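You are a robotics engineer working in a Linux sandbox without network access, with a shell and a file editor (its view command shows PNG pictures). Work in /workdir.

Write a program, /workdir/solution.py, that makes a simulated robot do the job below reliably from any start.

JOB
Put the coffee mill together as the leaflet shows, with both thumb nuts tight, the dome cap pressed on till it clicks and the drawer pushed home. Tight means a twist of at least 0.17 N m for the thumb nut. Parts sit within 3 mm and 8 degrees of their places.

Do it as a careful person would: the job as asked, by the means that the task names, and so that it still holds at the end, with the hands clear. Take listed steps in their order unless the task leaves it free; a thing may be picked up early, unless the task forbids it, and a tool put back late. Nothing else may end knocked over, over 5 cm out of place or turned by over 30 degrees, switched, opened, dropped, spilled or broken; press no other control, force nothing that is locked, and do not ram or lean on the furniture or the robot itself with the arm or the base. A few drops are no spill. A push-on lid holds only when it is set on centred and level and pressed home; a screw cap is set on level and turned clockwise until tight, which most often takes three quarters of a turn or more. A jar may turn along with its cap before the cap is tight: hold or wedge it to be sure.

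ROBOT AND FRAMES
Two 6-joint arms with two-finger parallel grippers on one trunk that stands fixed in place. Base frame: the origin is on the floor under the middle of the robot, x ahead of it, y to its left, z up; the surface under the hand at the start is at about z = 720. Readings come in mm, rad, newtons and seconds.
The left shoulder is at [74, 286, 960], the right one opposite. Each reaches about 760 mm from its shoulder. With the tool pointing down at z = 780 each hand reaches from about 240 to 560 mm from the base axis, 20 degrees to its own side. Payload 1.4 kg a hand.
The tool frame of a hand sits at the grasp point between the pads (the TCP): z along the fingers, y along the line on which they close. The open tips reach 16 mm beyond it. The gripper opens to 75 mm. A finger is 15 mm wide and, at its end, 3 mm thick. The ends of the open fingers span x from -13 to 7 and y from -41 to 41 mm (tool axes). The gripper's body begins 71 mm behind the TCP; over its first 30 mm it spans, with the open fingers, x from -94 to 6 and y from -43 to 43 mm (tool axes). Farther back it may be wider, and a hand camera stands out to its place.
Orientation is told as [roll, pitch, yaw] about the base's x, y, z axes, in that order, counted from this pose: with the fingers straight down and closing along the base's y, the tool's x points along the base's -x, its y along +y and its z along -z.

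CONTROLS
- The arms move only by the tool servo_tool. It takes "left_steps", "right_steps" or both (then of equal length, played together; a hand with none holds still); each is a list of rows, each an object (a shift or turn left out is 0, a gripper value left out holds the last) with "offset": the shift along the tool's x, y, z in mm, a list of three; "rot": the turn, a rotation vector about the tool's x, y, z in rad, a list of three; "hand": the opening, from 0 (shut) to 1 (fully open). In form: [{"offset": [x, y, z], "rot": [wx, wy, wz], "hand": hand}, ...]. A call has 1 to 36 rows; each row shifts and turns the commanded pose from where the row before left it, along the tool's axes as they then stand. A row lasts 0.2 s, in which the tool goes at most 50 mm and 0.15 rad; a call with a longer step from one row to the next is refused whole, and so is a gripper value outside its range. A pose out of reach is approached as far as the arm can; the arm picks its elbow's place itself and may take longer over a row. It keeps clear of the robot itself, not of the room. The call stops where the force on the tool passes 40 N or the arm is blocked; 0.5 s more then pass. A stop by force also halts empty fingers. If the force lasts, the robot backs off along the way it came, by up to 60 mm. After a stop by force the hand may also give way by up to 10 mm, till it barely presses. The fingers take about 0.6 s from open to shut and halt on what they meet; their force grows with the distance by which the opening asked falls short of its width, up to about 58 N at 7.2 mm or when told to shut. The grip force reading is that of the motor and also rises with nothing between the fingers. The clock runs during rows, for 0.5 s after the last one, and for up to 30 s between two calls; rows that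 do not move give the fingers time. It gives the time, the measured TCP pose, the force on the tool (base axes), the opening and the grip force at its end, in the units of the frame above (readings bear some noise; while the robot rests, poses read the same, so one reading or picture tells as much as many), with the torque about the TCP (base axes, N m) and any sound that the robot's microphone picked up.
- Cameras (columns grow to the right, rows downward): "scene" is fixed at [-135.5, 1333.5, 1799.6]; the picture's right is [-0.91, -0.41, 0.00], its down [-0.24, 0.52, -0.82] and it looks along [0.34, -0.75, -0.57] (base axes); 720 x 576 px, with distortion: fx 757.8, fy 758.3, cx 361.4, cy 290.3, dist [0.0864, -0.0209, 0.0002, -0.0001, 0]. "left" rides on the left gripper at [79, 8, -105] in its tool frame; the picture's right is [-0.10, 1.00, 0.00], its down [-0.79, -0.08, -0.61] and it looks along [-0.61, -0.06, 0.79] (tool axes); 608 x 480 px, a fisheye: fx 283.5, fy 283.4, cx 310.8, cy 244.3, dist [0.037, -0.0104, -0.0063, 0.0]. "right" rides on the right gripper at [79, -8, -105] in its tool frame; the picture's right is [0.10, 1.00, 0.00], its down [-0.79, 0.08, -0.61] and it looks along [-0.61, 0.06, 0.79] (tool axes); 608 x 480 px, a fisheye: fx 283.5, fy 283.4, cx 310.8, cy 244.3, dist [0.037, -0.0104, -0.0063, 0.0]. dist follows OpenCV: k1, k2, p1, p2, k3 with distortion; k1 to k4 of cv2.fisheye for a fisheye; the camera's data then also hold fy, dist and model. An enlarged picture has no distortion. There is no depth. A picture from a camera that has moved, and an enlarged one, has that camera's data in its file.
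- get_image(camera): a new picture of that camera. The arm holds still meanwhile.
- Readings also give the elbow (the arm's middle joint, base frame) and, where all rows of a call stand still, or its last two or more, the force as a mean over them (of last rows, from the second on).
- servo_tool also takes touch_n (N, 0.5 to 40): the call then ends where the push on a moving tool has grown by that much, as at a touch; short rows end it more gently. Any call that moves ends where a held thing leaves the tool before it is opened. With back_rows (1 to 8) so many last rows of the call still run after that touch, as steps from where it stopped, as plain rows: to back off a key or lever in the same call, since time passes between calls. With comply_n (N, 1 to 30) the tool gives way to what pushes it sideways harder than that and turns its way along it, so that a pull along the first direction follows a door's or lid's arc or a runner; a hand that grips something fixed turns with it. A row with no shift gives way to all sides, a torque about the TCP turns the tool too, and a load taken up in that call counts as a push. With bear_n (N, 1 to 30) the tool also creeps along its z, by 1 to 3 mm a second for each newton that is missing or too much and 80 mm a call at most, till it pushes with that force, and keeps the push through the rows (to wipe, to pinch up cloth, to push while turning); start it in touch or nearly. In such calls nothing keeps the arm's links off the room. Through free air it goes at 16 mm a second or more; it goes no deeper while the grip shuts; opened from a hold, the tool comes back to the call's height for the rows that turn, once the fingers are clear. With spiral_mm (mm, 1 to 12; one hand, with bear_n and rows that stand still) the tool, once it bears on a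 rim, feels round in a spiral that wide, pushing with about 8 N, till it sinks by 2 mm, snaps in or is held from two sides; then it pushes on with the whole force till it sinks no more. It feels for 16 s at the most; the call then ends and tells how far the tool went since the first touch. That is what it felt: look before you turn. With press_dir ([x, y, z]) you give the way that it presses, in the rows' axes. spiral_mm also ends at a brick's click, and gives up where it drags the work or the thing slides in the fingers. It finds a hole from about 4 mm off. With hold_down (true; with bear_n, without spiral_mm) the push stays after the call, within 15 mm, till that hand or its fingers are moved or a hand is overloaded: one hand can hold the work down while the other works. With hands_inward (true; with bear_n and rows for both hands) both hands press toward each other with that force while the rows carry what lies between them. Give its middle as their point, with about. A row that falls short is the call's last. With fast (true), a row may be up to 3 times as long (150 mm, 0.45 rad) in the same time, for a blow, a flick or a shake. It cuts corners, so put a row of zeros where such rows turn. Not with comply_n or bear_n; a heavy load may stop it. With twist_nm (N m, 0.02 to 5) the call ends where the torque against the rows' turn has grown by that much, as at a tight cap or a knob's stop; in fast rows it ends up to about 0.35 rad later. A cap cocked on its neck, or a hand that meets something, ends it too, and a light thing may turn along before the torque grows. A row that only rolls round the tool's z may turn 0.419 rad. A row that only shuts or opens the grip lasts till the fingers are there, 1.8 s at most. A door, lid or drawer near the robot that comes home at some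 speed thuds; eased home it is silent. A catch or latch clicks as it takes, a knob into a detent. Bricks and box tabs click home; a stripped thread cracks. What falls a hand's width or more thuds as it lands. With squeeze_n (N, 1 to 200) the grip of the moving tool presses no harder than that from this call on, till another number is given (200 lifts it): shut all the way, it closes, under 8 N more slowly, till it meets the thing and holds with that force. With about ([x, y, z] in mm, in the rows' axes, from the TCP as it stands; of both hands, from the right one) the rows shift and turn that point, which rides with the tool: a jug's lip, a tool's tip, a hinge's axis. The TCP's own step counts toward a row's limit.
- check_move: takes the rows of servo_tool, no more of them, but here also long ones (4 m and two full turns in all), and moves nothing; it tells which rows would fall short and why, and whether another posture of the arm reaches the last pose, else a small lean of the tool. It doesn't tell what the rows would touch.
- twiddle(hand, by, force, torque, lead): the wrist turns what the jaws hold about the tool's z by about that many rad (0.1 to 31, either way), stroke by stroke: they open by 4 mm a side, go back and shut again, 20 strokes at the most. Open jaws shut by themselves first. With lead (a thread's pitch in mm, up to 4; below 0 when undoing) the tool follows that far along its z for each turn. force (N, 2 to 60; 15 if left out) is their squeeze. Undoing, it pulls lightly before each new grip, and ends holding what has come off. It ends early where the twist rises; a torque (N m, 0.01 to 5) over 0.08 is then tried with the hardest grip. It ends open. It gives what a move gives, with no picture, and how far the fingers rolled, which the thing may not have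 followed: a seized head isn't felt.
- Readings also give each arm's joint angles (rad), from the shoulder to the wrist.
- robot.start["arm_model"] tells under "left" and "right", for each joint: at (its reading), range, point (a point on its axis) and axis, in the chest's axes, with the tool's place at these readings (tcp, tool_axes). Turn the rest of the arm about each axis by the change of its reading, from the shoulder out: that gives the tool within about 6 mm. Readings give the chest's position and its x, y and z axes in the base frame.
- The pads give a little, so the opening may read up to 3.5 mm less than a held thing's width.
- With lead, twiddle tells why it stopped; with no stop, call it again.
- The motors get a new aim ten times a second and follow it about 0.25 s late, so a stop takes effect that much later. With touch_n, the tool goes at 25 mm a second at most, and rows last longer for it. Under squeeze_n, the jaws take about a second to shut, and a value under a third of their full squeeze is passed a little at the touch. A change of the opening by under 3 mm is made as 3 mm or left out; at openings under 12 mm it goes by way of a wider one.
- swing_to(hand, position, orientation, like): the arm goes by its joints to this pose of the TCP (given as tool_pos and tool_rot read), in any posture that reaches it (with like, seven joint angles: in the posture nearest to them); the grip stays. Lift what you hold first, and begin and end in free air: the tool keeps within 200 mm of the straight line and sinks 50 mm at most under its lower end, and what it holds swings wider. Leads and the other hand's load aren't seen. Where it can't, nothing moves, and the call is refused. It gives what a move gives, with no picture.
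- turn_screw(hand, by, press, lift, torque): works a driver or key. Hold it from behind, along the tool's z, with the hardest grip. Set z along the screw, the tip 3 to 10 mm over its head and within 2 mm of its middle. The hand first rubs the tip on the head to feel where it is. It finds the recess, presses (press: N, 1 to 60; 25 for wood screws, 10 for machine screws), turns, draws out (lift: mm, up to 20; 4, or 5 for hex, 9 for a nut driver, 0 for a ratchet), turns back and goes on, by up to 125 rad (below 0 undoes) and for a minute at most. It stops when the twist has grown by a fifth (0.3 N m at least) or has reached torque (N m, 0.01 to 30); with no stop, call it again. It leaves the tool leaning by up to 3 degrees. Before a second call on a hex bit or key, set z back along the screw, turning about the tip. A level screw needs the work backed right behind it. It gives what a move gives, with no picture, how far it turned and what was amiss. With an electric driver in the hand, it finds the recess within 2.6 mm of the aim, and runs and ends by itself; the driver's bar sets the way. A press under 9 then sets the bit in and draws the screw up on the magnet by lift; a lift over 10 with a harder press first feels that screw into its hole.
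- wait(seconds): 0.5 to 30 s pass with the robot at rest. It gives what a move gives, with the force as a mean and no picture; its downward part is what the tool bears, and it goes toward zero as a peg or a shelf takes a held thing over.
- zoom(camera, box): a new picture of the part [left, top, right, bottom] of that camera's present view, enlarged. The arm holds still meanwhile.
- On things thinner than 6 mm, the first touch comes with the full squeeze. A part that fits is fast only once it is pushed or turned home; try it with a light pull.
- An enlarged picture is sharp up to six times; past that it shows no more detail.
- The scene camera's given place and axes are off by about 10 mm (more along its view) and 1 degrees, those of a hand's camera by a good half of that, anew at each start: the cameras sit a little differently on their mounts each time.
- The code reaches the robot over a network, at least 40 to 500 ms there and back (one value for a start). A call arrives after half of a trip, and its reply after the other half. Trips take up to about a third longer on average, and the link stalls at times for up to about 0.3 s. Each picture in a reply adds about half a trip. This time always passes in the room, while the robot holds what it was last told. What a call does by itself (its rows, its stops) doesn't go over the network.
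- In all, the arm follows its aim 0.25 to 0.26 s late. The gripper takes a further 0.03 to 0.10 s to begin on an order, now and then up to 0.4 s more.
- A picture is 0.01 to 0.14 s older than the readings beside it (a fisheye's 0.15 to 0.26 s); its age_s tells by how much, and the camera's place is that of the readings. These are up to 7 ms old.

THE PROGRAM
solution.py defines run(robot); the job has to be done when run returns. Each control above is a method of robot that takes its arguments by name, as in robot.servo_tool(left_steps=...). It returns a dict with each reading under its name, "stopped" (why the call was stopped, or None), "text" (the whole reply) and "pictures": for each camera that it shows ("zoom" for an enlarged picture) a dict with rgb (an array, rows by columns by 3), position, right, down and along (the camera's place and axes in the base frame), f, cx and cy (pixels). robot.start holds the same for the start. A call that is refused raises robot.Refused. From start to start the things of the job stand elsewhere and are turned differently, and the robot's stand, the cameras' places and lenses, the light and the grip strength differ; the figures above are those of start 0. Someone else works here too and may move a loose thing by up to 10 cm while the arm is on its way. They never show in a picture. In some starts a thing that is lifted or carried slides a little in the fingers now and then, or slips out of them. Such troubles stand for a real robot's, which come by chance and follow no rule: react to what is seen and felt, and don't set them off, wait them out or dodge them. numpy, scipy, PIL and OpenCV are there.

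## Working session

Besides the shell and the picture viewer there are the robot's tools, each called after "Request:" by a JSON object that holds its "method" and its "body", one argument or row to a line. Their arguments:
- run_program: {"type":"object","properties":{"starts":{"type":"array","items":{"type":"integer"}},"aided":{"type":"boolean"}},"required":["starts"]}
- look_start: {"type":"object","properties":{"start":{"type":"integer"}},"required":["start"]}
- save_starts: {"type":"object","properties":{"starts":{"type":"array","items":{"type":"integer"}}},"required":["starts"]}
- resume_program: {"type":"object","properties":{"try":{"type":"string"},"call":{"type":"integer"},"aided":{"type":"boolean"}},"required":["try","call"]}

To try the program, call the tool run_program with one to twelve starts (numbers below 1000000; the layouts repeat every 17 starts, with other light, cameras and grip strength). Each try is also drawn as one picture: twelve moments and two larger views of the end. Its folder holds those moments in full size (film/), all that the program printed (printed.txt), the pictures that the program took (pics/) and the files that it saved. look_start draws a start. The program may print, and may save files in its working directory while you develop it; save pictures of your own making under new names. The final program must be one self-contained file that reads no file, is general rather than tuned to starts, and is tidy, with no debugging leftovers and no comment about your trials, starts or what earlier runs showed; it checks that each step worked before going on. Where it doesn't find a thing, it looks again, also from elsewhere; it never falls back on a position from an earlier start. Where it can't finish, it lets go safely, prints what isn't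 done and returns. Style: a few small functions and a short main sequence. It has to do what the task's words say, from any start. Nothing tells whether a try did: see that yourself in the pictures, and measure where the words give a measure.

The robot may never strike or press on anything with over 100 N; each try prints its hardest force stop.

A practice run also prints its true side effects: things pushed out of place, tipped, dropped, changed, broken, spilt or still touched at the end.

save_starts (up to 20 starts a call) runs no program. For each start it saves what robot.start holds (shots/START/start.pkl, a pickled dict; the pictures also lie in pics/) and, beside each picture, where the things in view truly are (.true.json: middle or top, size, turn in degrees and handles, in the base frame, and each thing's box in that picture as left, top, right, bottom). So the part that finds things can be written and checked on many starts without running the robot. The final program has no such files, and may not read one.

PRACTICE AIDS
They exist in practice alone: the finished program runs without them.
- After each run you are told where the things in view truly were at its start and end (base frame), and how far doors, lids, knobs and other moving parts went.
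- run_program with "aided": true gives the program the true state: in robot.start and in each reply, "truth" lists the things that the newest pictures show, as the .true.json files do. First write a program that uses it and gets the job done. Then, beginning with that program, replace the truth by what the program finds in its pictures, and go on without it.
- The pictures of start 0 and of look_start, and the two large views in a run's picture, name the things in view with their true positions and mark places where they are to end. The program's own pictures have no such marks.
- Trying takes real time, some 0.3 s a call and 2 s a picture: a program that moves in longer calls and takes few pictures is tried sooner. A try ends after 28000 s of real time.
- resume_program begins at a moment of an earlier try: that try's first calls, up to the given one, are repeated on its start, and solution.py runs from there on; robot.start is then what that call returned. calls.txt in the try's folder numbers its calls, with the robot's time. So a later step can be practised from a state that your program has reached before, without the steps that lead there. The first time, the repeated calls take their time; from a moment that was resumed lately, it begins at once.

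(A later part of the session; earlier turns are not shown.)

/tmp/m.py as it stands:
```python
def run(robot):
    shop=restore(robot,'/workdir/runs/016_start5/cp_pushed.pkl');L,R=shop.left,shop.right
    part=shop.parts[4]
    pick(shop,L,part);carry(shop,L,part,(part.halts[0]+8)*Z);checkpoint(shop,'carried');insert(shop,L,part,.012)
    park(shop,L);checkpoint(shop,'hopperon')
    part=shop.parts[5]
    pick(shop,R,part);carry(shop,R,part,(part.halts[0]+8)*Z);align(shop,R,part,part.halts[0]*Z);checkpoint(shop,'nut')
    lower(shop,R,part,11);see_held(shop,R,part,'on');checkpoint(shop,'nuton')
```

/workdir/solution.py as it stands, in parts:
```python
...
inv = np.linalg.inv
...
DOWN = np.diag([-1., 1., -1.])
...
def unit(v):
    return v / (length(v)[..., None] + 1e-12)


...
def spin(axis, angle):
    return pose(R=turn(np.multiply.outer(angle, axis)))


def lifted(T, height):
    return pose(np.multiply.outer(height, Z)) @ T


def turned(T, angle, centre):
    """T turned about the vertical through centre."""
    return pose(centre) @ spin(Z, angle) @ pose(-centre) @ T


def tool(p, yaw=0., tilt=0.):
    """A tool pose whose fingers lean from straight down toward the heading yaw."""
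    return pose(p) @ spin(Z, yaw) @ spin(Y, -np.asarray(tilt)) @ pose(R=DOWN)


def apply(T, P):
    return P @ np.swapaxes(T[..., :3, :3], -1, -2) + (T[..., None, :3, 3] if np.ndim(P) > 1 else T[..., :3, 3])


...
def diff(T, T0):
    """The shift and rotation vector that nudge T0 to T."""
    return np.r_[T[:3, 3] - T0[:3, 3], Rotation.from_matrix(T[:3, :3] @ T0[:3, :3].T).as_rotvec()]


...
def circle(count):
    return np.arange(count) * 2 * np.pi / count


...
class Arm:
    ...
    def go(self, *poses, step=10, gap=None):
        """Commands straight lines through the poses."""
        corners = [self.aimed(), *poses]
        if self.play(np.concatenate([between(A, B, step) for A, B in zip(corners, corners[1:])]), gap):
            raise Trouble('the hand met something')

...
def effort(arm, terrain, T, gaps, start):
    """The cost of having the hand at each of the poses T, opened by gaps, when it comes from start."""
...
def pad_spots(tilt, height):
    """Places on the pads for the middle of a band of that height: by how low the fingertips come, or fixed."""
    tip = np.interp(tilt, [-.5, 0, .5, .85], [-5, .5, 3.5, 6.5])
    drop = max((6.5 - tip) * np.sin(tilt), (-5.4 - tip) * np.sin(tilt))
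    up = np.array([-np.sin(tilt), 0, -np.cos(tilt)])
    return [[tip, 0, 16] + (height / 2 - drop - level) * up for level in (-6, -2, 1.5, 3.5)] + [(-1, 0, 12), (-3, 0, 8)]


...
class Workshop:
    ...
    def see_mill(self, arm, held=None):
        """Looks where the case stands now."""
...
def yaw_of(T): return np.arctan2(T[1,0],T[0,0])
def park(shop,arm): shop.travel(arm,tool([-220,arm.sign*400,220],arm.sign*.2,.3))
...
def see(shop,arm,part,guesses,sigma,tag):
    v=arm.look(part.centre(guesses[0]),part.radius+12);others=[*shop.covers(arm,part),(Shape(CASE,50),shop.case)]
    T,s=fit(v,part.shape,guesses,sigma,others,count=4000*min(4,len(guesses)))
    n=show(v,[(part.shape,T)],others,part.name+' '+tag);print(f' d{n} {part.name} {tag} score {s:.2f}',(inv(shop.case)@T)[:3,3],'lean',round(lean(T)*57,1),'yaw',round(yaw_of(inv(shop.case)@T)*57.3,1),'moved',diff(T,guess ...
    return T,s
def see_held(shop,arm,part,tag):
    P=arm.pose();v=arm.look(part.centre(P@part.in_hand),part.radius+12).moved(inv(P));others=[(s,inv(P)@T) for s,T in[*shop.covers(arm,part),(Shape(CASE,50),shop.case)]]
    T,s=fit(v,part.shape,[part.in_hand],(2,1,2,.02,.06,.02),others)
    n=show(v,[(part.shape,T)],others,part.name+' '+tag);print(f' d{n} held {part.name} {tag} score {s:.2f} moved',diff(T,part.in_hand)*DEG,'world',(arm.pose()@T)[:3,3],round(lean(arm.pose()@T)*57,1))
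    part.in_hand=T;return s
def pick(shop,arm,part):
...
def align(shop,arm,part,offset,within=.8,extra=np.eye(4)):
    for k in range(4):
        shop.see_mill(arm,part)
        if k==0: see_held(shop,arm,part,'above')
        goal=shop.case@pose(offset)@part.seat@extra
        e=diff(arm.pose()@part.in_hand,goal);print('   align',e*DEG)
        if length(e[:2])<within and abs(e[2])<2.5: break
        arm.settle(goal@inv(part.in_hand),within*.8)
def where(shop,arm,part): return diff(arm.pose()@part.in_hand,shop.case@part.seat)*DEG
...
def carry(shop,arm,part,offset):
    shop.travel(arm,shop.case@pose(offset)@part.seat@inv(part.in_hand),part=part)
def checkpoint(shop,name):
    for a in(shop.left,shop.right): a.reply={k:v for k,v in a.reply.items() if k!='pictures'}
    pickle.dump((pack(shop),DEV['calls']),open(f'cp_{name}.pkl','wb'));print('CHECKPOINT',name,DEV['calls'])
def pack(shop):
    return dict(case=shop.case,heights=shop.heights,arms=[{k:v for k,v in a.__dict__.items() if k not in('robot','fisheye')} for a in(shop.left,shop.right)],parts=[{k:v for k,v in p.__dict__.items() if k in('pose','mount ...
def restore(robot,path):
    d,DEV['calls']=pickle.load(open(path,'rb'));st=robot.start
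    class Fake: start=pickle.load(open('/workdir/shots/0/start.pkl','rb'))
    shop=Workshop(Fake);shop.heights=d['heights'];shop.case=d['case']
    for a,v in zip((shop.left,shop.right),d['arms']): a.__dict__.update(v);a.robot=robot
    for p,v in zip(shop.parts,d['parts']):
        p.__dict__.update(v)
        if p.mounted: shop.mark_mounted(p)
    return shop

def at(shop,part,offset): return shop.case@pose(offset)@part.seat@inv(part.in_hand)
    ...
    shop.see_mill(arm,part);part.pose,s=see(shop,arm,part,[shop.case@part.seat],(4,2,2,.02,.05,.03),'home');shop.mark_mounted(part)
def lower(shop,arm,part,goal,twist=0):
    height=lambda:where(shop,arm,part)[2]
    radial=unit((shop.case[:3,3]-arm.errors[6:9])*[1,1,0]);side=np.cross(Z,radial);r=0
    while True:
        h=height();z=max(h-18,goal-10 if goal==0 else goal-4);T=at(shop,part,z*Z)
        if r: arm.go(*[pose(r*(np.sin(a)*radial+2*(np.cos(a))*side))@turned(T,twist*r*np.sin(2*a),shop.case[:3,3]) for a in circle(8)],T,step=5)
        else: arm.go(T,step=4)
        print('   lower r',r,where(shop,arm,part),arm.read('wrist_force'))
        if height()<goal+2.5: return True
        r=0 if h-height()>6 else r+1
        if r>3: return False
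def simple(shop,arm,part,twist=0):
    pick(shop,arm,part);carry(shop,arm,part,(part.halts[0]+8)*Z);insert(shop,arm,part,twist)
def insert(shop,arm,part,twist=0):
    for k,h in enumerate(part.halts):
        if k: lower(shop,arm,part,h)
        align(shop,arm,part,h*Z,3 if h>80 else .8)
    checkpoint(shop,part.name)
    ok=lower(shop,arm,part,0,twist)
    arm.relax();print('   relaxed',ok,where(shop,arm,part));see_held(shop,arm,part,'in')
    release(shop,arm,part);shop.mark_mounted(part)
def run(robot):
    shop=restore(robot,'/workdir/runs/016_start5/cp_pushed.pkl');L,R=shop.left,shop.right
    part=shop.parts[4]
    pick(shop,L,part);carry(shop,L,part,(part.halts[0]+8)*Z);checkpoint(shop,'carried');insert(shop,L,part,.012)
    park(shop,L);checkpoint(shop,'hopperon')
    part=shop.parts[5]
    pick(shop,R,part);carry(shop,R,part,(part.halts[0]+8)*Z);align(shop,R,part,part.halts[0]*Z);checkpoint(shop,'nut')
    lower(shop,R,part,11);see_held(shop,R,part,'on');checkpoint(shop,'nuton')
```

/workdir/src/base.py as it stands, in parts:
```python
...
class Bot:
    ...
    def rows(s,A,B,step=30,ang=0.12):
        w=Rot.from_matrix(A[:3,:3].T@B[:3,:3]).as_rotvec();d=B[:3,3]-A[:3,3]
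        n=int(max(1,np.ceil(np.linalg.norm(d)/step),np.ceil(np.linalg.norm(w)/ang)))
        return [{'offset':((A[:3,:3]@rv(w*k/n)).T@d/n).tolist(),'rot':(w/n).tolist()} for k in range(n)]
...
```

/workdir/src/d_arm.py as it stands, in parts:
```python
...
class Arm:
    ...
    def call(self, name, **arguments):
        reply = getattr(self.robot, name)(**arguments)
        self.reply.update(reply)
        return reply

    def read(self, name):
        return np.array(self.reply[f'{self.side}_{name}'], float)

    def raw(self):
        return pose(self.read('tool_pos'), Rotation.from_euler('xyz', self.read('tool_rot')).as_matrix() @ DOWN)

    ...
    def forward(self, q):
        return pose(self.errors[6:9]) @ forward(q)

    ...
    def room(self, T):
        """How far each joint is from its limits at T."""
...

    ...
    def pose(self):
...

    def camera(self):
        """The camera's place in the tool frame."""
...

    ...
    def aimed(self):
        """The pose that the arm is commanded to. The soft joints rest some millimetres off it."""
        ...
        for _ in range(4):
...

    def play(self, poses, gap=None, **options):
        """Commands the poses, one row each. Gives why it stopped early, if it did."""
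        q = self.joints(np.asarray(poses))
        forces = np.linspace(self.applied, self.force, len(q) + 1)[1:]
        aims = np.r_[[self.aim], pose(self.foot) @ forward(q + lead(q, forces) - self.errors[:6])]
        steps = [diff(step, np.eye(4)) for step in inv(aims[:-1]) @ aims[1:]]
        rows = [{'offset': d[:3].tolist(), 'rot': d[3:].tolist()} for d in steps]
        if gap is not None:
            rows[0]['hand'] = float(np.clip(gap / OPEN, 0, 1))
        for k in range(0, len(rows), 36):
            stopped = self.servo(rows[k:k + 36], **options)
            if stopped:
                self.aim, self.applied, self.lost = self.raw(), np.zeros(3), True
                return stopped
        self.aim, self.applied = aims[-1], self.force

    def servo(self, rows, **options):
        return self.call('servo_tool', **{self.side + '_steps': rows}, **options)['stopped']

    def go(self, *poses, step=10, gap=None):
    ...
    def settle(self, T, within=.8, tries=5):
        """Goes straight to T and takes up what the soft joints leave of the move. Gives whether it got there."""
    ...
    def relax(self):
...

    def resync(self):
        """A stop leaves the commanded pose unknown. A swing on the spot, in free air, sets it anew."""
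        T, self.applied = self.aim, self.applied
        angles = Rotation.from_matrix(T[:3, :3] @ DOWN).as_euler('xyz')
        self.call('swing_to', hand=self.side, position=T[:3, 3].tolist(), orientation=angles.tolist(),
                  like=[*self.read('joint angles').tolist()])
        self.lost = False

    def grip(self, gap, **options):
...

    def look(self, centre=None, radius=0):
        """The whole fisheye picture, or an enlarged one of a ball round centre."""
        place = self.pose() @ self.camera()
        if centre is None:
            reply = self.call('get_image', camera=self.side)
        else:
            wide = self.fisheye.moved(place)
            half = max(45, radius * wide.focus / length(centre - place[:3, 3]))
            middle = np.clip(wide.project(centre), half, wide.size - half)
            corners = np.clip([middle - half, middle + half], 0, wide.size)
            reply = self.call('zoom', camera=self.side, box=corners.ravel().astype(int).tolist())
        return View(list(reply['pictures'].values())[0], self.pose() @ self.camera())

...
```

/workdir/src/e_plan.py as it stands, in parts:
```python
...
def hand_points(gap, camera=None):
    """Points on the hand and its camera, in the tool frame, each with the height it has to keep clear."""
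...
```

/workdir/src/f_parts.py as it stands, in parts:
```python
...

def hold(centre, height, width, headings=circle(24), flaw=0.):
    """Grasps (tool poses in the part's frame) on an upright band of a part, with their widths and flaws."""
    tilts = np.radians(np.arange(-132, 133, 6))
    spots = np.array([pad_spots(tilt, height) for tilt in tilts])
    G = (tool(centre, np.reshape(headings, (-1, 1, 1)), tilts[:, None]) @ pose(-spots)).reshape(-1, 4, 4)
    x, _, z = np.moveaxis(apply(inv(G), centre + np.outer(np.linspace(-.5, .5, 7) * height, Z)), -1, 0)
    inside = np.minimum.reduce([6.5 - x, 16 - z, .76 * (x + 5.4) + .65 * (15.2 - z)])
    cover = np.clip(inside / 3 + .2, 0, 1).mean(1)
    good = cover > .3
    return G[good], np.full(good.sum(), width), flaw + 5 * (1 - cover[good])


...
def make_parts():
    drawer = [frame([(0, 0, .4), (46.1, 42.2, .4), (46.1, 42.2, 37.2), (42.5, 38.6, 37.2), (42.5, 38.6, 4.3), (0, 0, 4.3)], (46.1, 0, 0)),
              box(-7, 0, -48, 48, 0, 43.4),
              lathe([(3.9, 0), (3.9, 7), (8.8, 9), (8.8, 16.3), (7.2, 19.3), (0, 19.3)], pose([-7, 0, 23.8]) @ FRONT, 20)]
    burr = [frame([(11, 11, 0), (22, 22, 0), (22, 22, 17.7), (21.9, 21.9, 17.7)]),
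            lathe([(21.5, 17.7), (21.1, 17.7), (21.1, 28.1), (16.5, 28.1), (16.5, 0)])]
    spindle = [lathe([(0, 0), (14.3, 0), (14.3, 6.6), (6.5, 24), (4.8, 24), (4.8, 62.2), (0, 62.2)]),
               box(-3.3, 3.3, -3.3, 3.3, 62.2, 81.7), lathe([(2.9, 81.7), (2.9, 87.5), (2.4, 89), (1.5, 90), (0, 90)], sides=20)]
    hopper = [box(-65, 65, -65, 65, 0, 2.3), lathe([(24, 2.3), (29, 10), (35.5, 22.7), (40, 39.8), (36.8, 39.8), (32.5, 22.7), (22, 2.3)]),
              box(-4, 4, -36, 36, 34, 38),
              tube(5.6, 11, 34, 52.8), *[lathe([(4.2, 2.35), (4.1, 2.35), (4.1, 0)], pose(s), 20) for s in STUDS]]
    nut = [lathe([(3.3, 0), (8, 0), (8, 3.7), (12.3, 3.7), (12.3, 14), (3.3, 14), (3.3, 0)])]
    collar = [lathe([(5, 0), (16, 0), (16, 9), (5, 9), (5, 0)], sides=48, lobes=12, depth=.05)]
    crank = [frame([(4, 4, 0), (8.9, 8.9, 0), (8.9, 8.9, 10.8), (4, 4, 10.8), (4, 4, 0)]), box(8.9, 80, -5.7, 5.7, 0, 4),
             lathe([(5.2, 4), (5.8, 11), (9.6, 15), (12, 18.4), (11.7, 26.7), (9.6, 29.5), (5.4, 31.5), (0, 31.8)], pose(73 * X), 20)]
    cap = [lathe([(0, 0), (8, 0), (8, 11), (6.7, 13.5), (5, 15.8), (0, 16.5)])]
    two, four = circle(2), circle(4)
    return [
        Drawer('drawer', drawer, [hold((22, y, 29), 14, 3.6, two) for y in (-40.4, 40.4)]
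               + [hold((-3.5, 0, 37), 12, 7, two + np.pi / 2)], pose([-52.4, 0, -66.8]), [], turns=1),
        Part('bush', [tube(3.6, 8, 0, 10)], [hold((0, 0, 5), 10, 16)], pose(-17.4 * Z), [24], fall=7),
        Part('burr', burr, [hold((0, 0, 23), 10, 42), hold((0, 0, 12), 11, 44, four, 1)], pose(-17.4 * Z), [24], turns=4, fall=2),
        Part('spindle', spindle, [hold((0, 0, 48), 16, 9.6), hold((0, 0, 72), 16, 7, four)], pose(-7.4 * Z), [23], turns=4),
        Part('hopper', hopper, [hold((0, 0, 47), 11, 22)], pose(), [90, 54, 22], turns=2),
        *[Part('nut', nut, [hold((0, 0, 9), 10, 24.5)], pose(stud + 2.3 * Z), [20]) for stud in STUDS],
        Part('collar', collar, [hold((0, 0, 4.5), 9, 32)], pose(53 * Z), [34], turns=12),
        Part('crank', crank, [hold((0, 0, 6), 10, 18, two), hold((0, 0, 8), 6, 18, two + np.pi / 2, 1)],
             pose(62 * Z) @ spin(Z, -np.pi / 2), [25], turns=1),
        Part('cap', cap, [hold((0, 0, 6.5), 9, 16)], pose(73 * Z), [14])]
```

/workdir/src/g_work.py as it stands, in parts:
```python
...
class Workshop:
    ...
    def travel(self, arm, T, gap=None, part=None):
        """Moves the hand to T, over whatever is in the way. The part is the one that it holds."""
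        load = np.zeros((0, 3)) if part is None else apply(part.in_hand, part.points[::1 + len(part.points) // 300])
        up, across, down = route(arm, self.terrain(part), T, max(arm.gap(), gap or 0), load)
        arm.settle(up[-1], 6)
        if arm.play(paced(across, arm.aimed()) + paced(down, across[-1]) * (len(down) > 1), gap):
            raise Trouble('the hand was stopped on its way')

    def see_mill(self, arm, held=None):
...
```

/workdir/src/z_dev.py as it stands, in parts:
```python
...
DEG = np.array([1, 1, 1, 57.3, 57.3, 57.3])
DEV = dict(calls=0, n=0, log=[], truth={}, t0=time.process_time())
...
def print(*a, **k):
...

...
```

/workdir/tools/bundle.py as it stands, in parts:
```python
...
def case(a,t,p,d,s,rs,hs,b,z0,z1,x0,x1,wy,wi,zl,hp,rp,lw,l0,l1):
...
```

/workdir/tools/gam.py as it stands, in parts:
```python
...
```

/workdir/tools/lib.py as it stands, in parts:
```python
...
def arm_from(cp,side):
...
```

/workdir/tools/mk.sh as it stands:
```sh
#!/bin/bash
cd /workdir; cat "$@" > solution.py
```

```bash
cd /workdir; python - <<'E'
s=open('/workdir/src/f_parts.py').read()
s=s.replace('''def hold(centre, height, width, headings=circle(24), flaw=0.):
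    """Grasps (tool poses in the part's frame) on an upright band of a part, with their widths and flaws."""''','''def hold(centre, height, width, headings=circle(24), flaw=0., floor=-99):
    """Grasps (tool poses in the part's frame) on an upright band of a part, with their widths and flaws.

    The fingertips stay above floor.
    """''')
s=s.replace("    good = cover > .3\n","    good = (cover > .3) & (apply(G, np.array([[6.5, 0, 15.6], [-5.4, 0, 15.6]]))[..., 2].min(1) > floor)\n")
s=s.replace("hold((0, 0, 23), 10, 42)","hold((0, 0, 23), 10, 42, floor=19)")
s=s.replace("hold((0, 0, 47), 11, 22)","hold((0, 0, 46), 13, 22, floor=40)")
open('/workdir/src/f_parts.py','w').write(s)
s=open('/workdir/src/d_arm.py').read()
s=s.replace('''            stopped = self.servo(rows[k:k + 36], **options)
            if stopped:
                self.aim, self.applied, self.lost = self.raw(), np.zeros(3), True
                return stopped
''','''            stopped = self.servo(rows[k:k + 36], **options)
            if stopped:
                return stopped
''')
s=s.replace('''        return self.call('servo_tool', **{self.side + '_steps': rows}, **options)['stopped']
''','''        stopped = self.call('servo_tool', **{self.side + '_steps': rows}, **options)['stopped']
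        if stopped:
            self.aim, self.applied, self.lost = self.raw(), np.zeros(3), True
        return stopped
''')
s=s.replace("        T, self.applied = self.aim, self.applied\n","        T = self.aim\n")
open('/workdir/src/d_arm.py','w').write(s)
s=open('/workdir/src/g_work.py').read()
s=s.replace("        arm.settle(up[-1], 6)\n","        arm.settle(up[-1], 6)\n        if arm.lost:\n            arm.resync()\n")
open('/workdir/src/g_work.py','w').write(s)
E
tools/mk.sh src/[a-g]_*.py src/z_dev.py old/x6.py /tmp/m.py; python -c "import ast;ast.parse(open('solution.py').read())"
```

```text
(no output)
```

Request:
{"method": "resume_program", "body": {
  "try": "016_start5",
  "call": 253,
  "aided": true
}}

```text
start 5: the program ran to its end; ended at 466 s after 93 calls; force stops 0; side effects: cm nut0 is still touched; picture: runs/018_start5/film.png
truly, at the start (base frame, mm): brass bush middle [389.0, -94.0, 725.0], turned -6.0 degrees; ring burr middle [646.0, -291.0, 746.0], turned -40.0 degrees; burr spindle middle [575.0, -205.0, 777.0], turned -174.0 degrees; bean hopper middle [515.0, 98.0, 758.0], turned -90.0 degrees; notched collar middle [484.0, -349.0, 736.0], turned -157.0 degrees; mill crank middle [468.0, -266.0, 747.0], turned -90.0 degrees; grounds drawer middle [513.0, 284.0, 754.0], turned -42.0 degrees; thumb nut middle [514.0, -168.0, 739.0], turned -40.0 degrees; thumb nut middle [405.0, -257.0, 727.0], turned -135.0 degrees; dome cap middle [404.0, -325.0, 728.0], turned -156.0 degrees; coffee mill case middle [585.0, -65.0, 777.0], turned -90.0 degrees; mill board middle [550.0, -65.0, 726.0], turned -90.0 degrees
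truly, at the end (base frame, mm): burr spindle middle [588.0, -66.0, 843.0], turned -93.0 degrees; bean hopper middle [588.0, -67.0, 832.0], turned -89.0 degrees; notched collar middle [485.0, -349.0, 736.0], turned -157.0 degrees; mill crank middle [469.0, -266.0, 747.0], turned -90.0 degrees; grounds drawer middle [568.0, -68.0, 762.0], turned -90.0 degrees; thumb nut middle [642.0, -120.0, 822.0], turned -90.0 degrees; thumb nut middle [405.0, -257.0, 727.0], turned -135.0 degrees; dome cap middle [404.0, -325.0, 728.0], turned -156.0 degrees; coffee mill case middle [588.0, -67.0, 777.0], turned -90.0 degrees; mill board middle [551.0, -65.0, 726.0], turned -90.0 degrees; coffee mill leaflet middle [815.0, 146.0, 853.0], turned -80.0 degrees
```

```bash
cd /workdir; cat runs/018_start5/log.txt | cut -c1-200 | grep -v "^left_\|^right_\|^chest"; tail -3 runs/018_start5/printed.txt
```

```text
plan hopper 468 cost 2.7518281847850186 1.3243807456741257 6.325421879361112 G [-6.59  3.81 56.54] tilt 48.0 w 22 yaw -30.0 -30.0 t 0.1
 d1 hopper hover score 0.84 [-70.99 167.95 -72.48] lean 0.3 yaw -0.0 moved [ 1.27  1.77  0.66 -0.24 -0.17  0.35]
 d2 hopper at score 0.82 [-72.28 166.85 -72.28] lean 0.1 yaw 0.1 moved [-1.28 -1.11  0.21  0.17  0.08  0.1 ]
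   off [ 0.48  1.75 -0.99 -0.27  0.06 -0.01]
 d3 hopper at score 0.82 [-72.16 166.21 -72.2 ] lean 0.2 yaw -0.1 moved [ 0.12 -0.64  0.09  0.04 -0.13 -0.14]
   off [ 0.57  1.5  -0.96 -0.34  0.07  0.06]
   gap 21.8 50.9
   lift [-1.13  2.58 -4.3   0.2   0.68  0.31] [-4.8  1.8 -3.9]
 d4 held hopper lifted score 0.83 moved [-1.08  1.38  0.96 -0.06 -1.63 -0.47] world [-70.67 165.1  -46.86] 1.0
CHECKPOINT carried 270
 d5 mill score 0.74 [ 7.07 -2.74  2.06 -1.05 -0.92  0.76]
 d6 held hopper above score 0.83 moved [ 3.26 -0.01  2.02 -1.56  0.37 -1.54] world [ 0.97 -0.47 99.71] 0.8
   align [-4.65  0.64  7.68  0.29  0.73  1.58]
 d7 mill score 0.88 [ 8.33 -0.82  2.86 -1.42 -1.08  0.75]
   align [-0.73 -1.91 -2.94  0.36  0.66  0.22]
 d8 mill score 0.86 [ 8.25 -0.51  1.87 -1.28 -1.04  0.89]
   align [-0.25  0.51 -0.88 -0.14  0.06 -0.21]
   lower r 0 [-3.54  2.5  68.62  0.11  0.3  -0.23] [ 1.3 -0.5 -2.8]
   lower r 0 [-2.36  1.76 53.67  0.04  0.07 -0.03] [ 0.7 -0.2 -3.1]
 d9 mill score 0.88 [ 6.54 -1.21  1.99 -0.77 -0.69  1.  ]
 d10 held hopper above score 0.83 moved [ 0.03  0.05 -0.05 -0.08  0.02 -0.06] world [ 5.87  1.32 55.56] 1.5
   align [-0.01  1.81 -0.43 -0.45 -0.28 -0.04]
 d11 mill score 0.87 [ 5.61 -2.21  2.48 -0.73 -0.68  0.83]
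   align [ 0.38  1.51 -3.81  0.44  0.12  0.43]
 d12 mill score 0.88 [ 6.02 -2.09  2.62 -0.81 -0.57  0.86]
   align [ 0.07 -0.32  1.12  0.07 -0.17  0.05]
   lower r 0 [ 1.1   1.09 42.24 -0.09 -0.27  0.2 ] [ 1.5 -1.4 -2. ]
   lower r 0 [-0.01  1.51 29.79  0.04 -0.08  0.2 ] [-0.9 -0.1 -3.6]
   lower r 0 [ 0.22  1.55 23.39  0.04 -0.08  0.2 ] [ 0.6 -0.9 -3.2]
 d13 mill score 0.88 [ 6.07 -0.45  2.56 -0.74 -0.75  1.01]
 d14 held hopper above score 0.83 moved [ 0.07 -0.04 -0.14 -0.05  0.1   0.01] world [ 6.09 -0.49 26.05] 0.9
   align [ 0.32 -0.32  1.49  0.06  0.17  0.07]
CHECKPOINT hopper 298
   lower r 0 [-0.26 -1.25 12.21  0.09  0.01 -0.09] [ 7.8 -5.  -2.9]
   lower r 0 [ 2.   -1.99  9.85 -0.39 -0.49 -0.04] [-3.   2.1  0.6]
   lower r 1 [ 3.28 -2.58  9.54 -0.87 -1.13 -0.26] [-2.2  2.6 -0.9]
   lower r 2 [ 4.41 -3.57  9.06 -1.26 -1.49 -0.39] [-2.9  3.  -0.9]
   lower r 3 [ 4.63 -4.82  7.73 -1.48 -1.34 -0.58] [-7.3  6.5 -1. ]
   relaxed False [ 0.2  -1.79  0.59 -0.86 -0.44 -0.8 ]
 d15 held hopper in score 0.78 moved [ 1.14  0.24 -1.27 -1.19  1.68 -0.58] world [ 4.95 -1.11  3.13] 0.4
   opened [-0.97 -0.7   1.07  0.4   0.76  0.55]
 d16 mill score 0.86 [ 5.   -1.06  2.32 -0.56 -0.65  0.92]
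 d17 hopper released score 0.82 [ 0.33 -0.22  0.85] lean 0.5 yaw 0.6 moved [ 0.38 -0.15  0.05  0.09 -0.42  0.01]
CHECKPOINT hopperon 311
plan nut 267 cost 1.2579011630891408 0.37759119258461593 2.5430655545212337 G [-4.68 -4.68 18.24] tilt 42.0 w 24.5 yaw 95.0 45.0 t 0.1
 d18 nut hover score 0.60 [-80.69 -98.25 -76.32] lean 0.4 yaw 49.0 moved [-2.23  1.67 -0.92  0.23  0.31 -0.09]
 d19 nut at score 0.64 [-81.66 -95.97 -76.2 ] lean 1.0 yaw 48.3 moved [-1.    2.26  0.08  0.28  0.58 -0.8 ]
   off [ 0.98 -1.61  0.05 -0.52 -0.62  0.11]
   gap 23.8 50.8
   lift [-3.11 -0.53 -6.97 -0.1   0.78  0.03] [ 1.2  0.  -2. ]
 d20 held nut lifted score 0.62 moved [-0.23 -0.33  0.96  0.09 -0.05 -0.02] world [-77.13 -99.75 -51.23] 1.7
 d21 mill score 0.77 [ 3.06  1.31  0.33  0.39 -0.33  0.49]
 d22 held nut above score 0.72 moved [ 0.19 -0.24 -0.29  0.21  0.   -0.34] world [ 57.86 -55.52  35.58] 1.1
   align [ 0.31 -3.   13.   -1.34 -0.3   0.56]
 d23 mill score 0.76 [ 3.27  0.81  1.04  0.34 -0.45  0.35]
   align [-0.1   0.53 -3.25  0.03  0.2   0.08]
 d24 mill score 0.77 [ 3.41  0.46  1.02  0.34 -0.46  0.29]
   align [-0.56  0.59  0.51  0.16 -0.08  0.03]
 d25 mill score 0.77 [ 3.23  0.01  0.74  0.34 -0.31  0.35]
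   align [ 0.66  0.33  1.41  0.01 -0.39 -0.05]
CHECKPOINT nut 342
   lower r 0 [ 1.1  -0.17 14.34  0.15 -0.4  -0.09] [-1.7 -0.7  0.5]
   lower r 0 [ 1.1  -0.17 14.54  0.15 -0.4  -0.09] [-0.8 -0.6  1.4]
   lower r 1 [ 0.91  0.61  7.23  0.07 -0.33  0.13] [ 3.3  1.5 -0.8]
 d26 held nut on score 0.73 moved [ 0.09 -0.04 -0.21 -0.08 -0.02 -0.08] world [ 58.49 -53.39  10.33] 0.8
CHECKPOINT nuton 346
```

```bash
cd /workdir; python tools/gam.py v/a.png 0.7 3 520 runs/018_start5/d017* runs/018_start5/d018* runs/018_start5/d019* runs/018_start5/d022* runs/018_start5/d025* runs/018_start5/d026*
```

```text
(no output)
```

View /workdir/v/a.png

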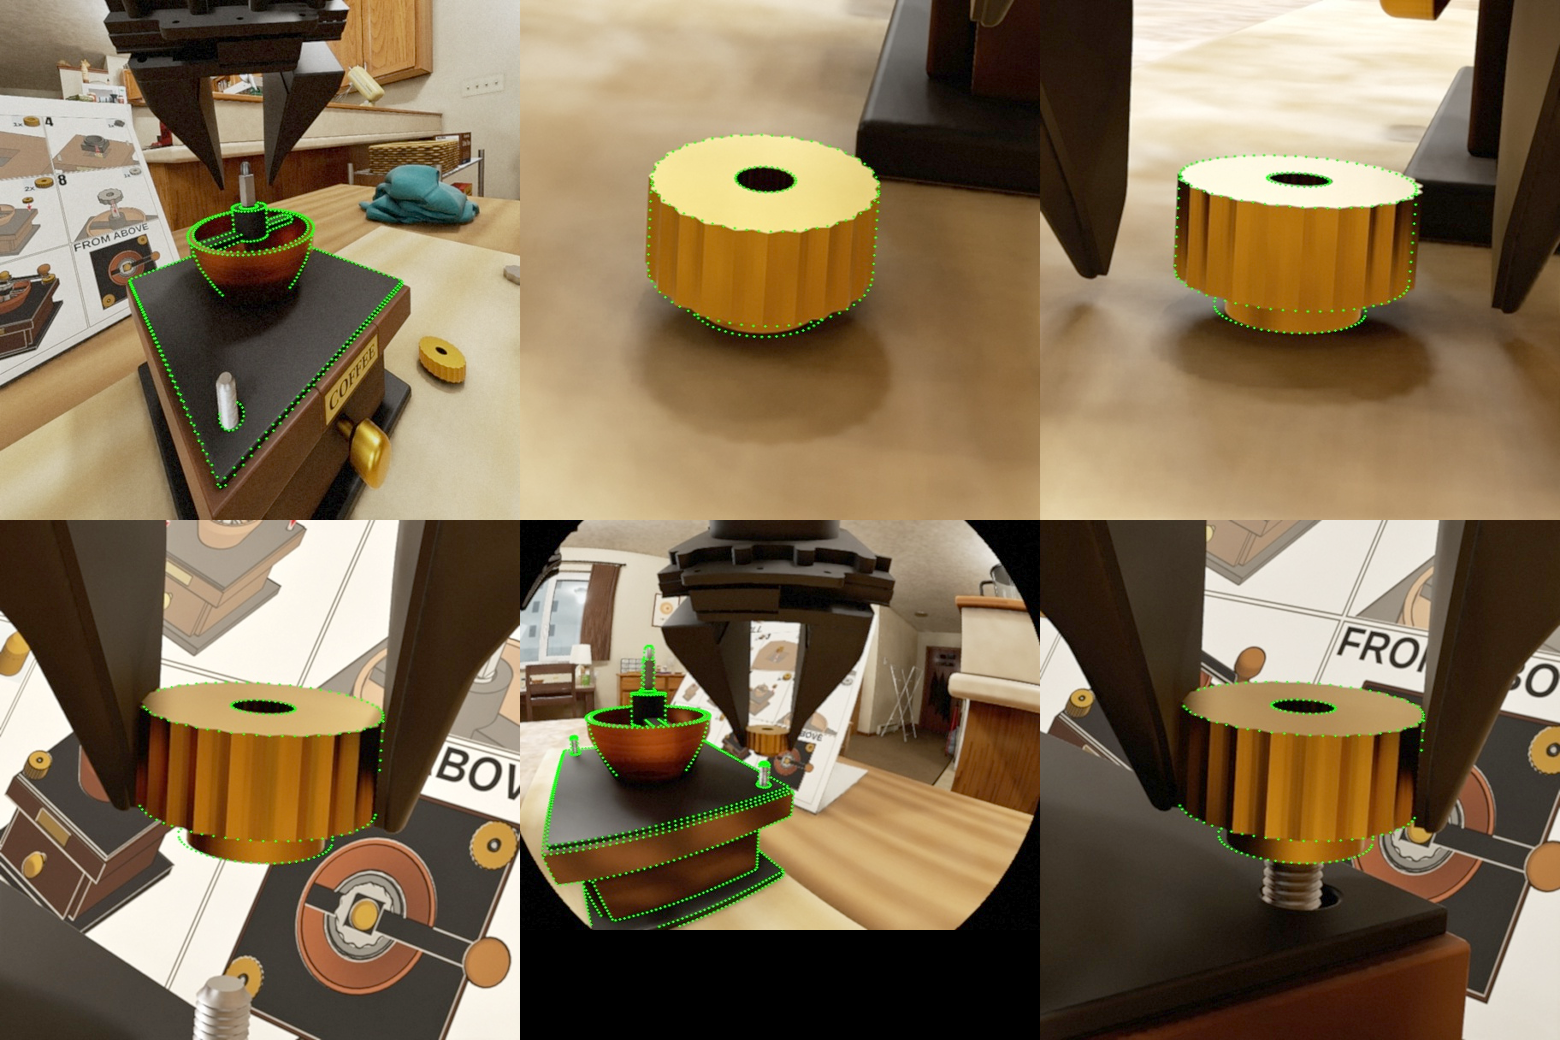

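```bash
cd /workdir; sed -i 's/half = max(45, radius/half = max(75, radius/' src/d_arm.py; cat > /tmp/m.py <<'E'
def arc(shop,arm,part):
    terrain=shop.terrain(part);yaws=np.radians(np.arange(-180,181,5));best=None
    for tilt in np.radians([18,24,30,36,42,48,54]):
        G=tool((0,0,9),0.,tilt)@pose(-np.array(pad_spots(tilt,10)[2]))
        T=shop.case@part.seat@pose(3*Z)@spin(Z,yaws)@G
        c=effort(arm,terrain,T,33.,T);ok=c<8
        runs=np.split(np.arange(len(yaws)),np.flatnonzero(np.diff(ok))+1);r=max((r for r in runs if ok[r[0]]),key=len,default=[])
        if len(r): print('tilt',round(tilt*57.3),yaws[r[0]]*57.3,yaws[r[-1]]*57.3,c[r].round(1))
        if len(r) and(best is None or len(r)>best[0]+1): best=(len(r),G,yaws[r[0]],yaws[r[-1]])
    return best[1:]
def run(robot):
    shop=restore(robot,'/workdir/runs/018_start5/cp_nuton.pkl');L,R=shop.left,shop.right
    part=shop.parts[5];arm=R;part.pose=arm.pose()@part.in_hand
    G,lo,hi=arc(shop,arm,part)
    c=part.pose[:3,3];T0=arm.pose();y0=yaw_of(T0@pose(R=DOWN))
    arm.force=-3*Z
    st=arm.play([turned(T0,a,c) for a in np.arange(0,lo-y0,-.07)],twist_nm=.3);print('first',st,where(shop,arm,part))
    arm.relax();part.pose=arm.pose()@part.in_hand;arm.grip(33);h=7
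    base=pose(part.seat[:3,3])
    def P(y,h): return shop.case@base@pose(h*Z)@spin(Z,y)@G
    total=0
    for k in range(40):
        if arm.lost: arm.resync()
        y=yaw_of(inv(shop.case)@arm.pose()@pose(R=DOWN))
        arm.play([P(a,h) for a in np.linspace(y,hi,2+int(abs(hi-y)/.1))])
        if k%3==0 or st:
            shop.see_mill(arm,part);part.pose,s=see(shop,arm,part,[shop.case@base@pose(h*Z)],(1.5,1.5,2,.03,.03,.01),'stroke');h=(inv(shop.case@base)@part.pose)[2,3];print('   h',h,'after',total/6.283)
        arm.settle(P(hi,h),1)
        arm.grip(0,squeeze_n=25);A=arm.pose()
        arm.force=-2*Z
        st=arm.play([P(a,h) for a in np.linspace(hi,lo,2+int((hi-lo)/.08))],twist_nm=.3)
        arm.force=0*Z
        d=diff(arm.pose(),A)[5];total-=d
        print(k,'turned',round(d*57.3),'off',diff(arm.pose(),P(hi+d,h))*DEG)
        if st: 
            stops=DEV['stops']=DEV.get('stops',0)+1;checkpoint(shop,f'stop{stops}')
        else: arm.relax()
        arm.grip(33)
        if DEV.get('stops',0)>=3: break
    arm.settle(lifted(arm.pose(),30),5);shop.see_mill(arm,part);see(shop,arm,part,[shop.case@base],(1.5,1.5,2,.03,.03,.01),'end')
E
tools/mk.sh src/[a-g]_*.py src/z_dev.py old/x6.py /tmp/m.py; python -c "import ast;ast.parse(open('solution.py').read())"
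```

```text
(no output)
```

Request:
{"method": "resume_program", "body": {
  "try": "018_start5",
  "call": 346,
  "aided": true
}}

```text
start 5: the program crashed; ended at 473 s after 4 calls; force stops 0; side effects: cm hopper is still touched; picture: runs/019_start5/film.png
truly, at the start (base frame, mm): brass bush middle [389.0, -94.0, 725.0], turned -6.0 degrees; ring burr middle [646.0, -291.0, 746.0], turned -40.0 degrees; burr spindle middle [575.0, -205.0, 777.0], turned -174.0 degrees; bean hopper middle [515.0, 98.0, 758.0], turned -90.0 degrees; notched collar middle [484.0, -349.0, 736.0], turned -157.0 degrees; mill crank middle [468.0, -266.0, 747.0], turned -90.0 degrees; grounds drawer middle [513.0, 284.0, 754.0], turned -42.0 degrees; thumb nut middle [514.0, -168.0, 739.0], turned -40.0 degrees; thumb nut middle [405.0, -257.0, 727.0], turned -135.0 degrees; dome cap middle [404.0, -325.0, 728.0], turned -156.0 degrees; coffee mill case middle [585.0, -65.0, 777.0], turned -90.0 degrees; mill board middle [550.0, -65.0, 726.0], turned -90.0 degrees
truly, at the end (base frame, mm): ring burr middle [587.0, -67.0, 802.0], turned 1.0 degrees; burr spindle middle [592.0, -69.0, 844.0], turned -89.0 degrees; bean hopper middle [594.0, -70.0, 849.0], turned -92.0 degrees; notched collar middle [485.0, -349.0, 736.0], turned -157.0 degrees; mill crank middle [469.0, -266.0, 747.0], turned -90.0 degrees; grounds drawer middle [569.0, -67.0, 762.0], turned -90.0 degrees; thumb nut middle [645.0, -122.0, 833.0], turned -101.0 degrees; thumb nut middle [405.0, -257.0, 727.0], turned -135.0 degrees; dome cap middle [404.0, -325.0, 728.0], turned -156.0 degrees; coffee mill case middle [588.0, -66.0, 777.0], turned -90.0 degrees; mill board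 middle [551.0, -65.0, 726.0], turned -90.0 degrees; coffee mill leaflet middle [815.0, 146.0, 853.0], turned -80.0 degrees
Traceback (most recent call last):
  File "solution.py", line 1018, in run
    arm.play([P(a,h) for a in np.linspace(y,hi,2+int(abs(hi-y)/.1))])
    ~~~~~~~~^^^^^^^^^^^^^^^^^^^^^^^^^^^^^^^^^^^^^^^^^^^^^^^^^^^^^^^^^
  File "solution.py", line 849, in play
    r = _play(self, *a, **k)
  File "solution.py", line 458, in play
    stopped = self.servo(rows[k:k + 36], **options)
  File "solution.py", line 464, in servo
    stopped = self.call('servo_tool', **{self.side + '_steps': rows}, **options)['stopped']
              ~~~~~~~~~^^^^^^^^^^^^^^^^^^^^^^^^^^^^^^^^^^^^^^^^^^^^^^^^^^^^^^^^^
  File "solution.py", line 819, in call
    r = _call(self, name, **k); DEV['calls'] += 1; DEV['t'] = r.get('t')
  File "solution.py", line 401, in call
    reply = getattr(self.robot, name)(**arguments)
Refused: row 1 steps farther than a row can; nothing moved
```

```bash
cd /workdir; cat runs/019_start5/log.txt | cut -c1-260 | grep -v "^left_\|^right_\|^chest\|squeeze_n" | head -90; tail -3 runs/019_start5/printed.txt
```

```text
tilt 36 25.00184153481877 50.00368306963754 [1.9 2.  1.1 1.3 1.8 2.8]
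tilt 42 30.00220984178252 65.0047879905288 [4.3 2.3 1.3 1.3 1.3 1.5 2.2 4.5]
tilt 48 30.00220984178252 70.00515629749255 [4.9 2.9 1.9 1.9 1.9 1.9 1.9 2.1 3.8]
tilt 54 30.00220984178252 75.00552460445631 [5.6 3.6 2.6 2.6 2.6 2.6 2.6 2.6 2.7 4.9]
   #347 servo_tool {'twist_nm': 0.3} F[-0.2 -0.6  4.5] M[0.04 0.05 0.08] gap 23.8 :: 
first None [  4.54   0.3   16.52   0.96  -0.99 -11.46]
Refused: row 1 steps farther than a row can; nothing moved
```

```bash
cd /workdir; ls runs/019_start5/film; tail -8 runs/019_start5/calls.txt; python - <<'E'
import cv2,glob,numpy as np
f=sorted(glob.glob('/workdir/runs/019_start5/film/*'));print([(x,cv2.imread(x).shape) for x in f[-3:]])
E
```

```text
00_337s.png
01_355s.png
02_355s.png
03_375s.png
04_395s.png
05_395s.png
06_420s.png
07_420s.png
08_443s.png
09_466s.png
10_466s.png
11_473s.png
342 459.6 s get_image
343 462.0 s servo_tool
344 463.1 s servo_tool
345 465.7 s servo_tool
346 466.0 s zoom
347 470.1 s servo_tool
348 471.1 s servo_tool
349 472.6 s servo_tool
[('/workdir/runs/019_start5/film/09_466s.png', (400, 640, 3)), ('/workdir/runs/019_start5/film/10_466s.png', (400, 640, 3)), ('/workdir/runs/019_start5/film/11_473s.png', (400, 640, 3))]
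```

View /workdir/runs/019_start5/film.png

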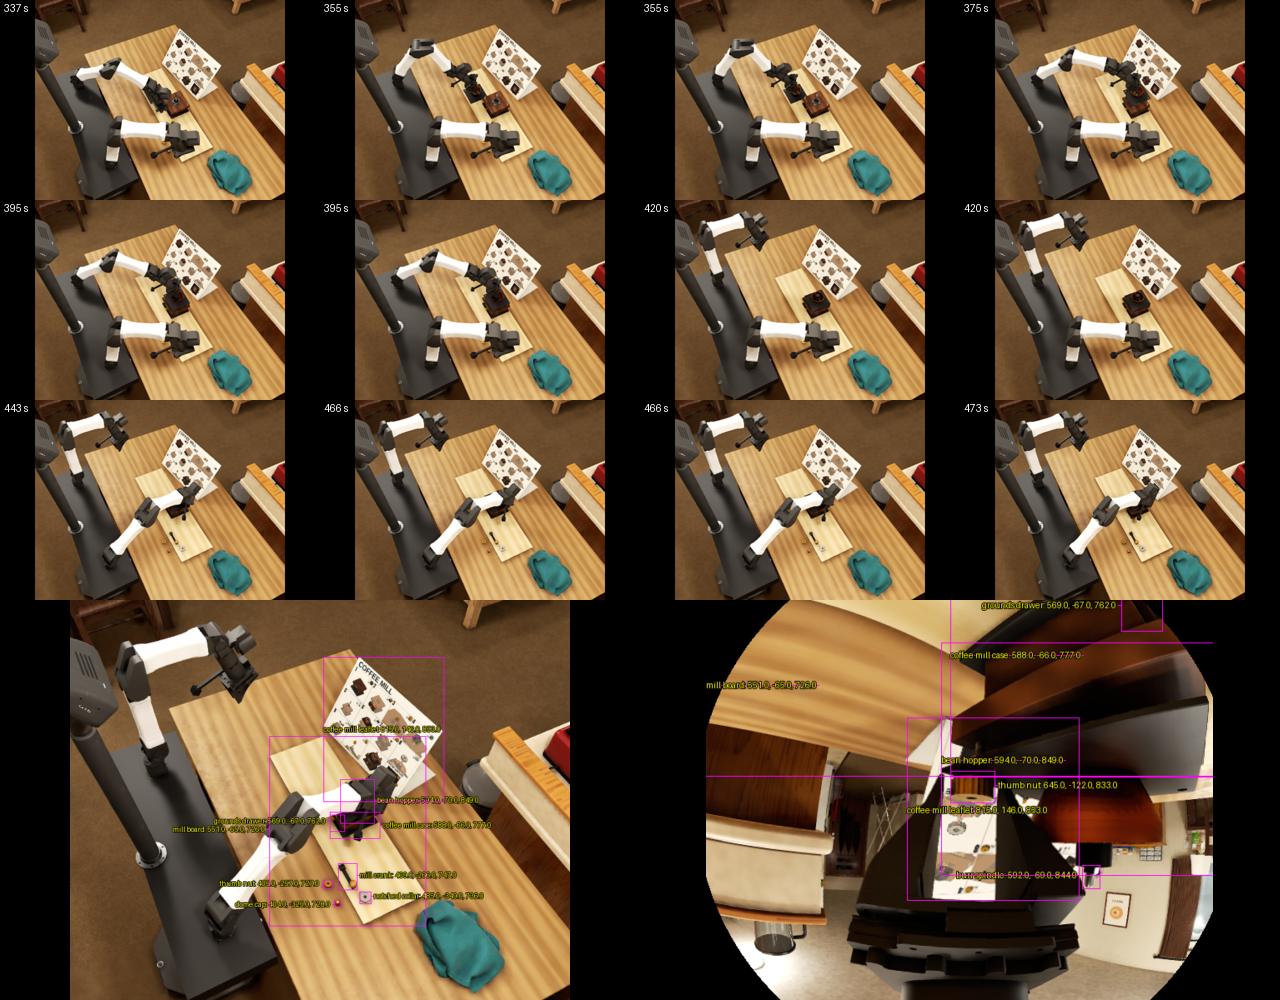

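```bash
cd /workdir; cat > /tmp/t.py <<'E'
exec(open('/workdir/tools/lib.py').read())
cp='runs/018_start5/cp_nuton.pkl'
a=arm_from(cp,'right');d=pickle.load(open(cp,'rb'))[0]
print(a.pose(),a.aimed()[:3,3],(a.pose()@a.camera())[:3,3],a.room(a.pose()),a.force,a.applied)
H=d['parts'][4]['pose'];print(H[:3,3])
hp=apply(H,make_parts()[4].points)
from scipy.spatial import cKDTree
t=cKDTree(hp)
for l in pickle.load(open('runs/019_start5/servo.pkl','rb')):
    T=a.forward(l[2]+a.errors[:6]);print(T[:3,3],a.forward(l[1]+a.errors[:6])[:3,3],(l[1]-l[2])*1000,l[3],l[4],a.room(T))
    P=apply(T,hand_points(24,a.camera())[0]);dd=t.query(P)[0];print(dd.min(),P[dd.argmin()],apply(inv(T),P[dd.argmin()]))
E
python /tmp/t.py; python - <<'E'
import cv2
im=cv2.imread('/workdir/runs/019_start5/film.png')[600:,640:]
im=(255*(im/255.)**.6).astype('uint8')
cv2.imwrite('/workdir/v/a.png',cv2.resize(im[::-1,::-1],None,fx=1.8,fy=1.8,interpolation=cv2.INTER_CUBIC))
E
```

```text
[[ -0.52  -0.71   0.47  52.55]
 [ -0.53   0.7    0.48 -59.88]
 [ -0.67  -0.    -0.74  28.92]
 [  0.     0.     0.     1.  ]] [ 51.7  -60.49  28.74] [ -27.73 -157.54   52.21] [1.75 1.04 0.47 1.08 1.08 1.57] [0. 0. 0.] [0. 0. 0.]
[ 3.56 -0.22  1.59]
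[ 54.88 -58.94  37.95] [ 37.21 -63.25   6.99] [  6.5   29.91  26.42  31.89 -21.83  -2.3 ] [-0.2 -0.6  4.5] [0.04 0.05 0.08] [1.73 1.1  0.57 1.19 1.21 1.77]
16.39430236263961 [ 26.71 -50.57  47.85] [  6.9   22.65 -20.04]
[ 55.87 -61.04  40.56] [ 54.88 -58.94  37.95] [ 5.13  5.57 -2.86  2.27 -5.8  -3.07] [7.6 2.  0.8] [-0.07  0.09 -0.02] [1.73 1.1  0.57 1.19 1.21 1.76]
19.596208467762636 [ 28.09 -52.7   49.96] [  6.89  22.43 -19.49]
```

View /workdir/v/a.png

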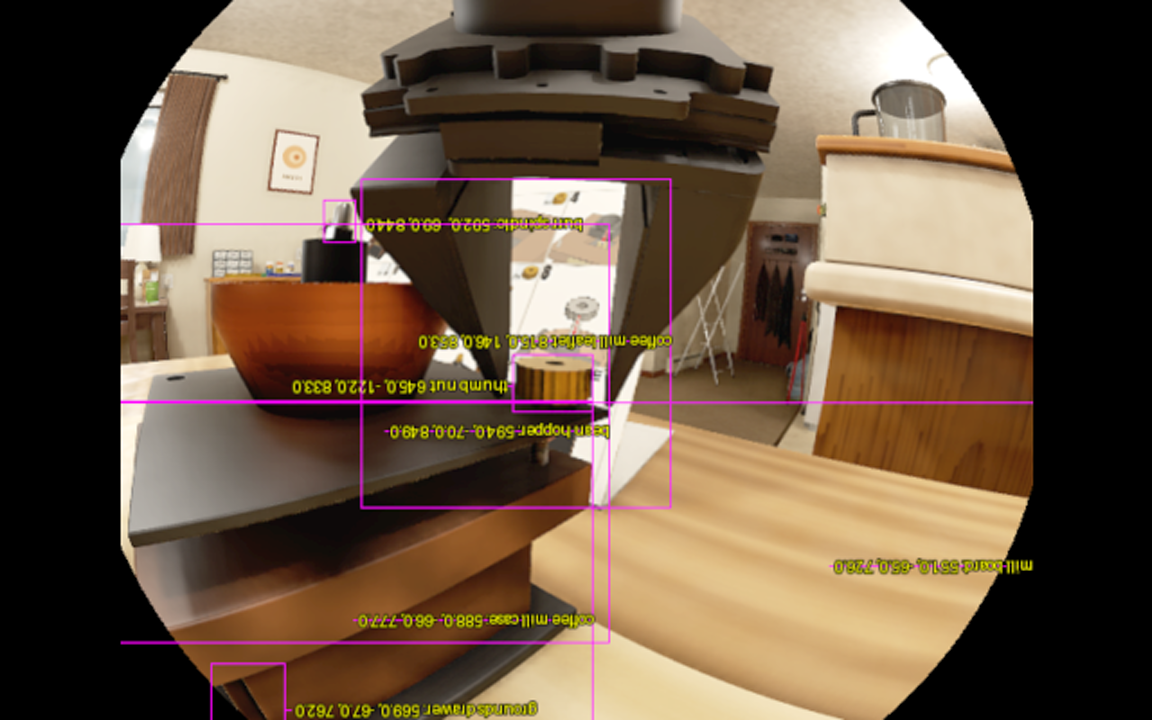

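```bash
cd /workdir
python - <<'E'
s=open('/workdir/old/x6.py').read()
a=s.index('def lower(');b=s.index('def simple(')
s=s[:a]+'''def lower(shop,arm,part,goal,twist=0):
    height=lambda:where(shop,arm,part)[2]
    radial=unit((shop.case[:3,3]-arm.errors[6:9])*[1,1,0]);side=np.cross(Z,radial);r=0;carry=arm.force
    while True:
        h=height()
        if r:
            arm.force=-2.5*Z;T=at(shop,part,(h-1)*Z)
            arm.go(*[pose(r*(np.sin(a)*radial+2*(np.cos(a))*side))@turned(T,twist*r*np.sin(2*a),shop.case[:3,3]) for a in circle(8)],T,step=5)
        else:
            arm.force=carry;arm.go(at(shop,part,max(h-12,goal-5)*Z),step=4)
        print('   lower r',r,where(shop,arm,part),arm.read('wrist_force'))
        if height()<goal+2.5: arm.force=carry;return True
        r=0 if h-height()>3 else r+1
        if r>4: arm.force=carry;return False
'''+s[b:]
s=s.replace("    for p,v in zip(shop.parts,d['parts']):\n        p.__dict__","    for a in(shop.left,shop.right):\n        old=a.raw();a.reply.update(st);print('restore',a.side,diff(a.raw(),old)*DEG)\n    for p,v in zip(shop.parts,d['parts']):\n        p.__dict__")
open('/workdir/old/x6.py','w').write(s)
s=open('/tmp/m.py').read()
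s=s.replace("""    shop=restore(robot,'/workdir/runs/018_start5/cp_nuton.pkl');L,R=shop.left,shop.right
""","""    shop=restore(robot,'/workdir/runs/016_start5/cp_pushed.pkl');L,R=shop.left,shop.right
    part=shop.parts[4]
    pick(shop,L,part);carry(shop,L,part,(part.halts[0]+8)*Z);insert(shop,L,part,.012)
    park(shop,L);checkpoint(shop,'hopperon')
    part=shop.parts[5]
    pick(shop,R,part);carry(shop,R,part,(part.halts[0]+8)*Z);align(shop,R,part,part.halts[0]*Z);checkpoint(shop,'nut')
    lower(shop,R,part,0);see_held(shop,R,part,'on');checkpoint(shop,'nuton')
""")
s=s.replace("arm.play([P(a,h) for a in np.linspace(y,hi,2+int(abs(hi-y)/.1))])","arm.go(*[P(a,h) for a in np.linspace(y,hi,2+int(abs(hi-y)/.1))],step=20)")
s=s.replace("range(40)","range(70)").replace("k%3==0","k%4==0")
open('/tmp/m.py','w').write(s)
E
tools/mk.sh src/[a-g]_*.py src/z_dev.py old/x6.py /tmp/m.py; python -c "import ast;ast.parse(open('solution.py').read())"
```

```text
(no output)
```

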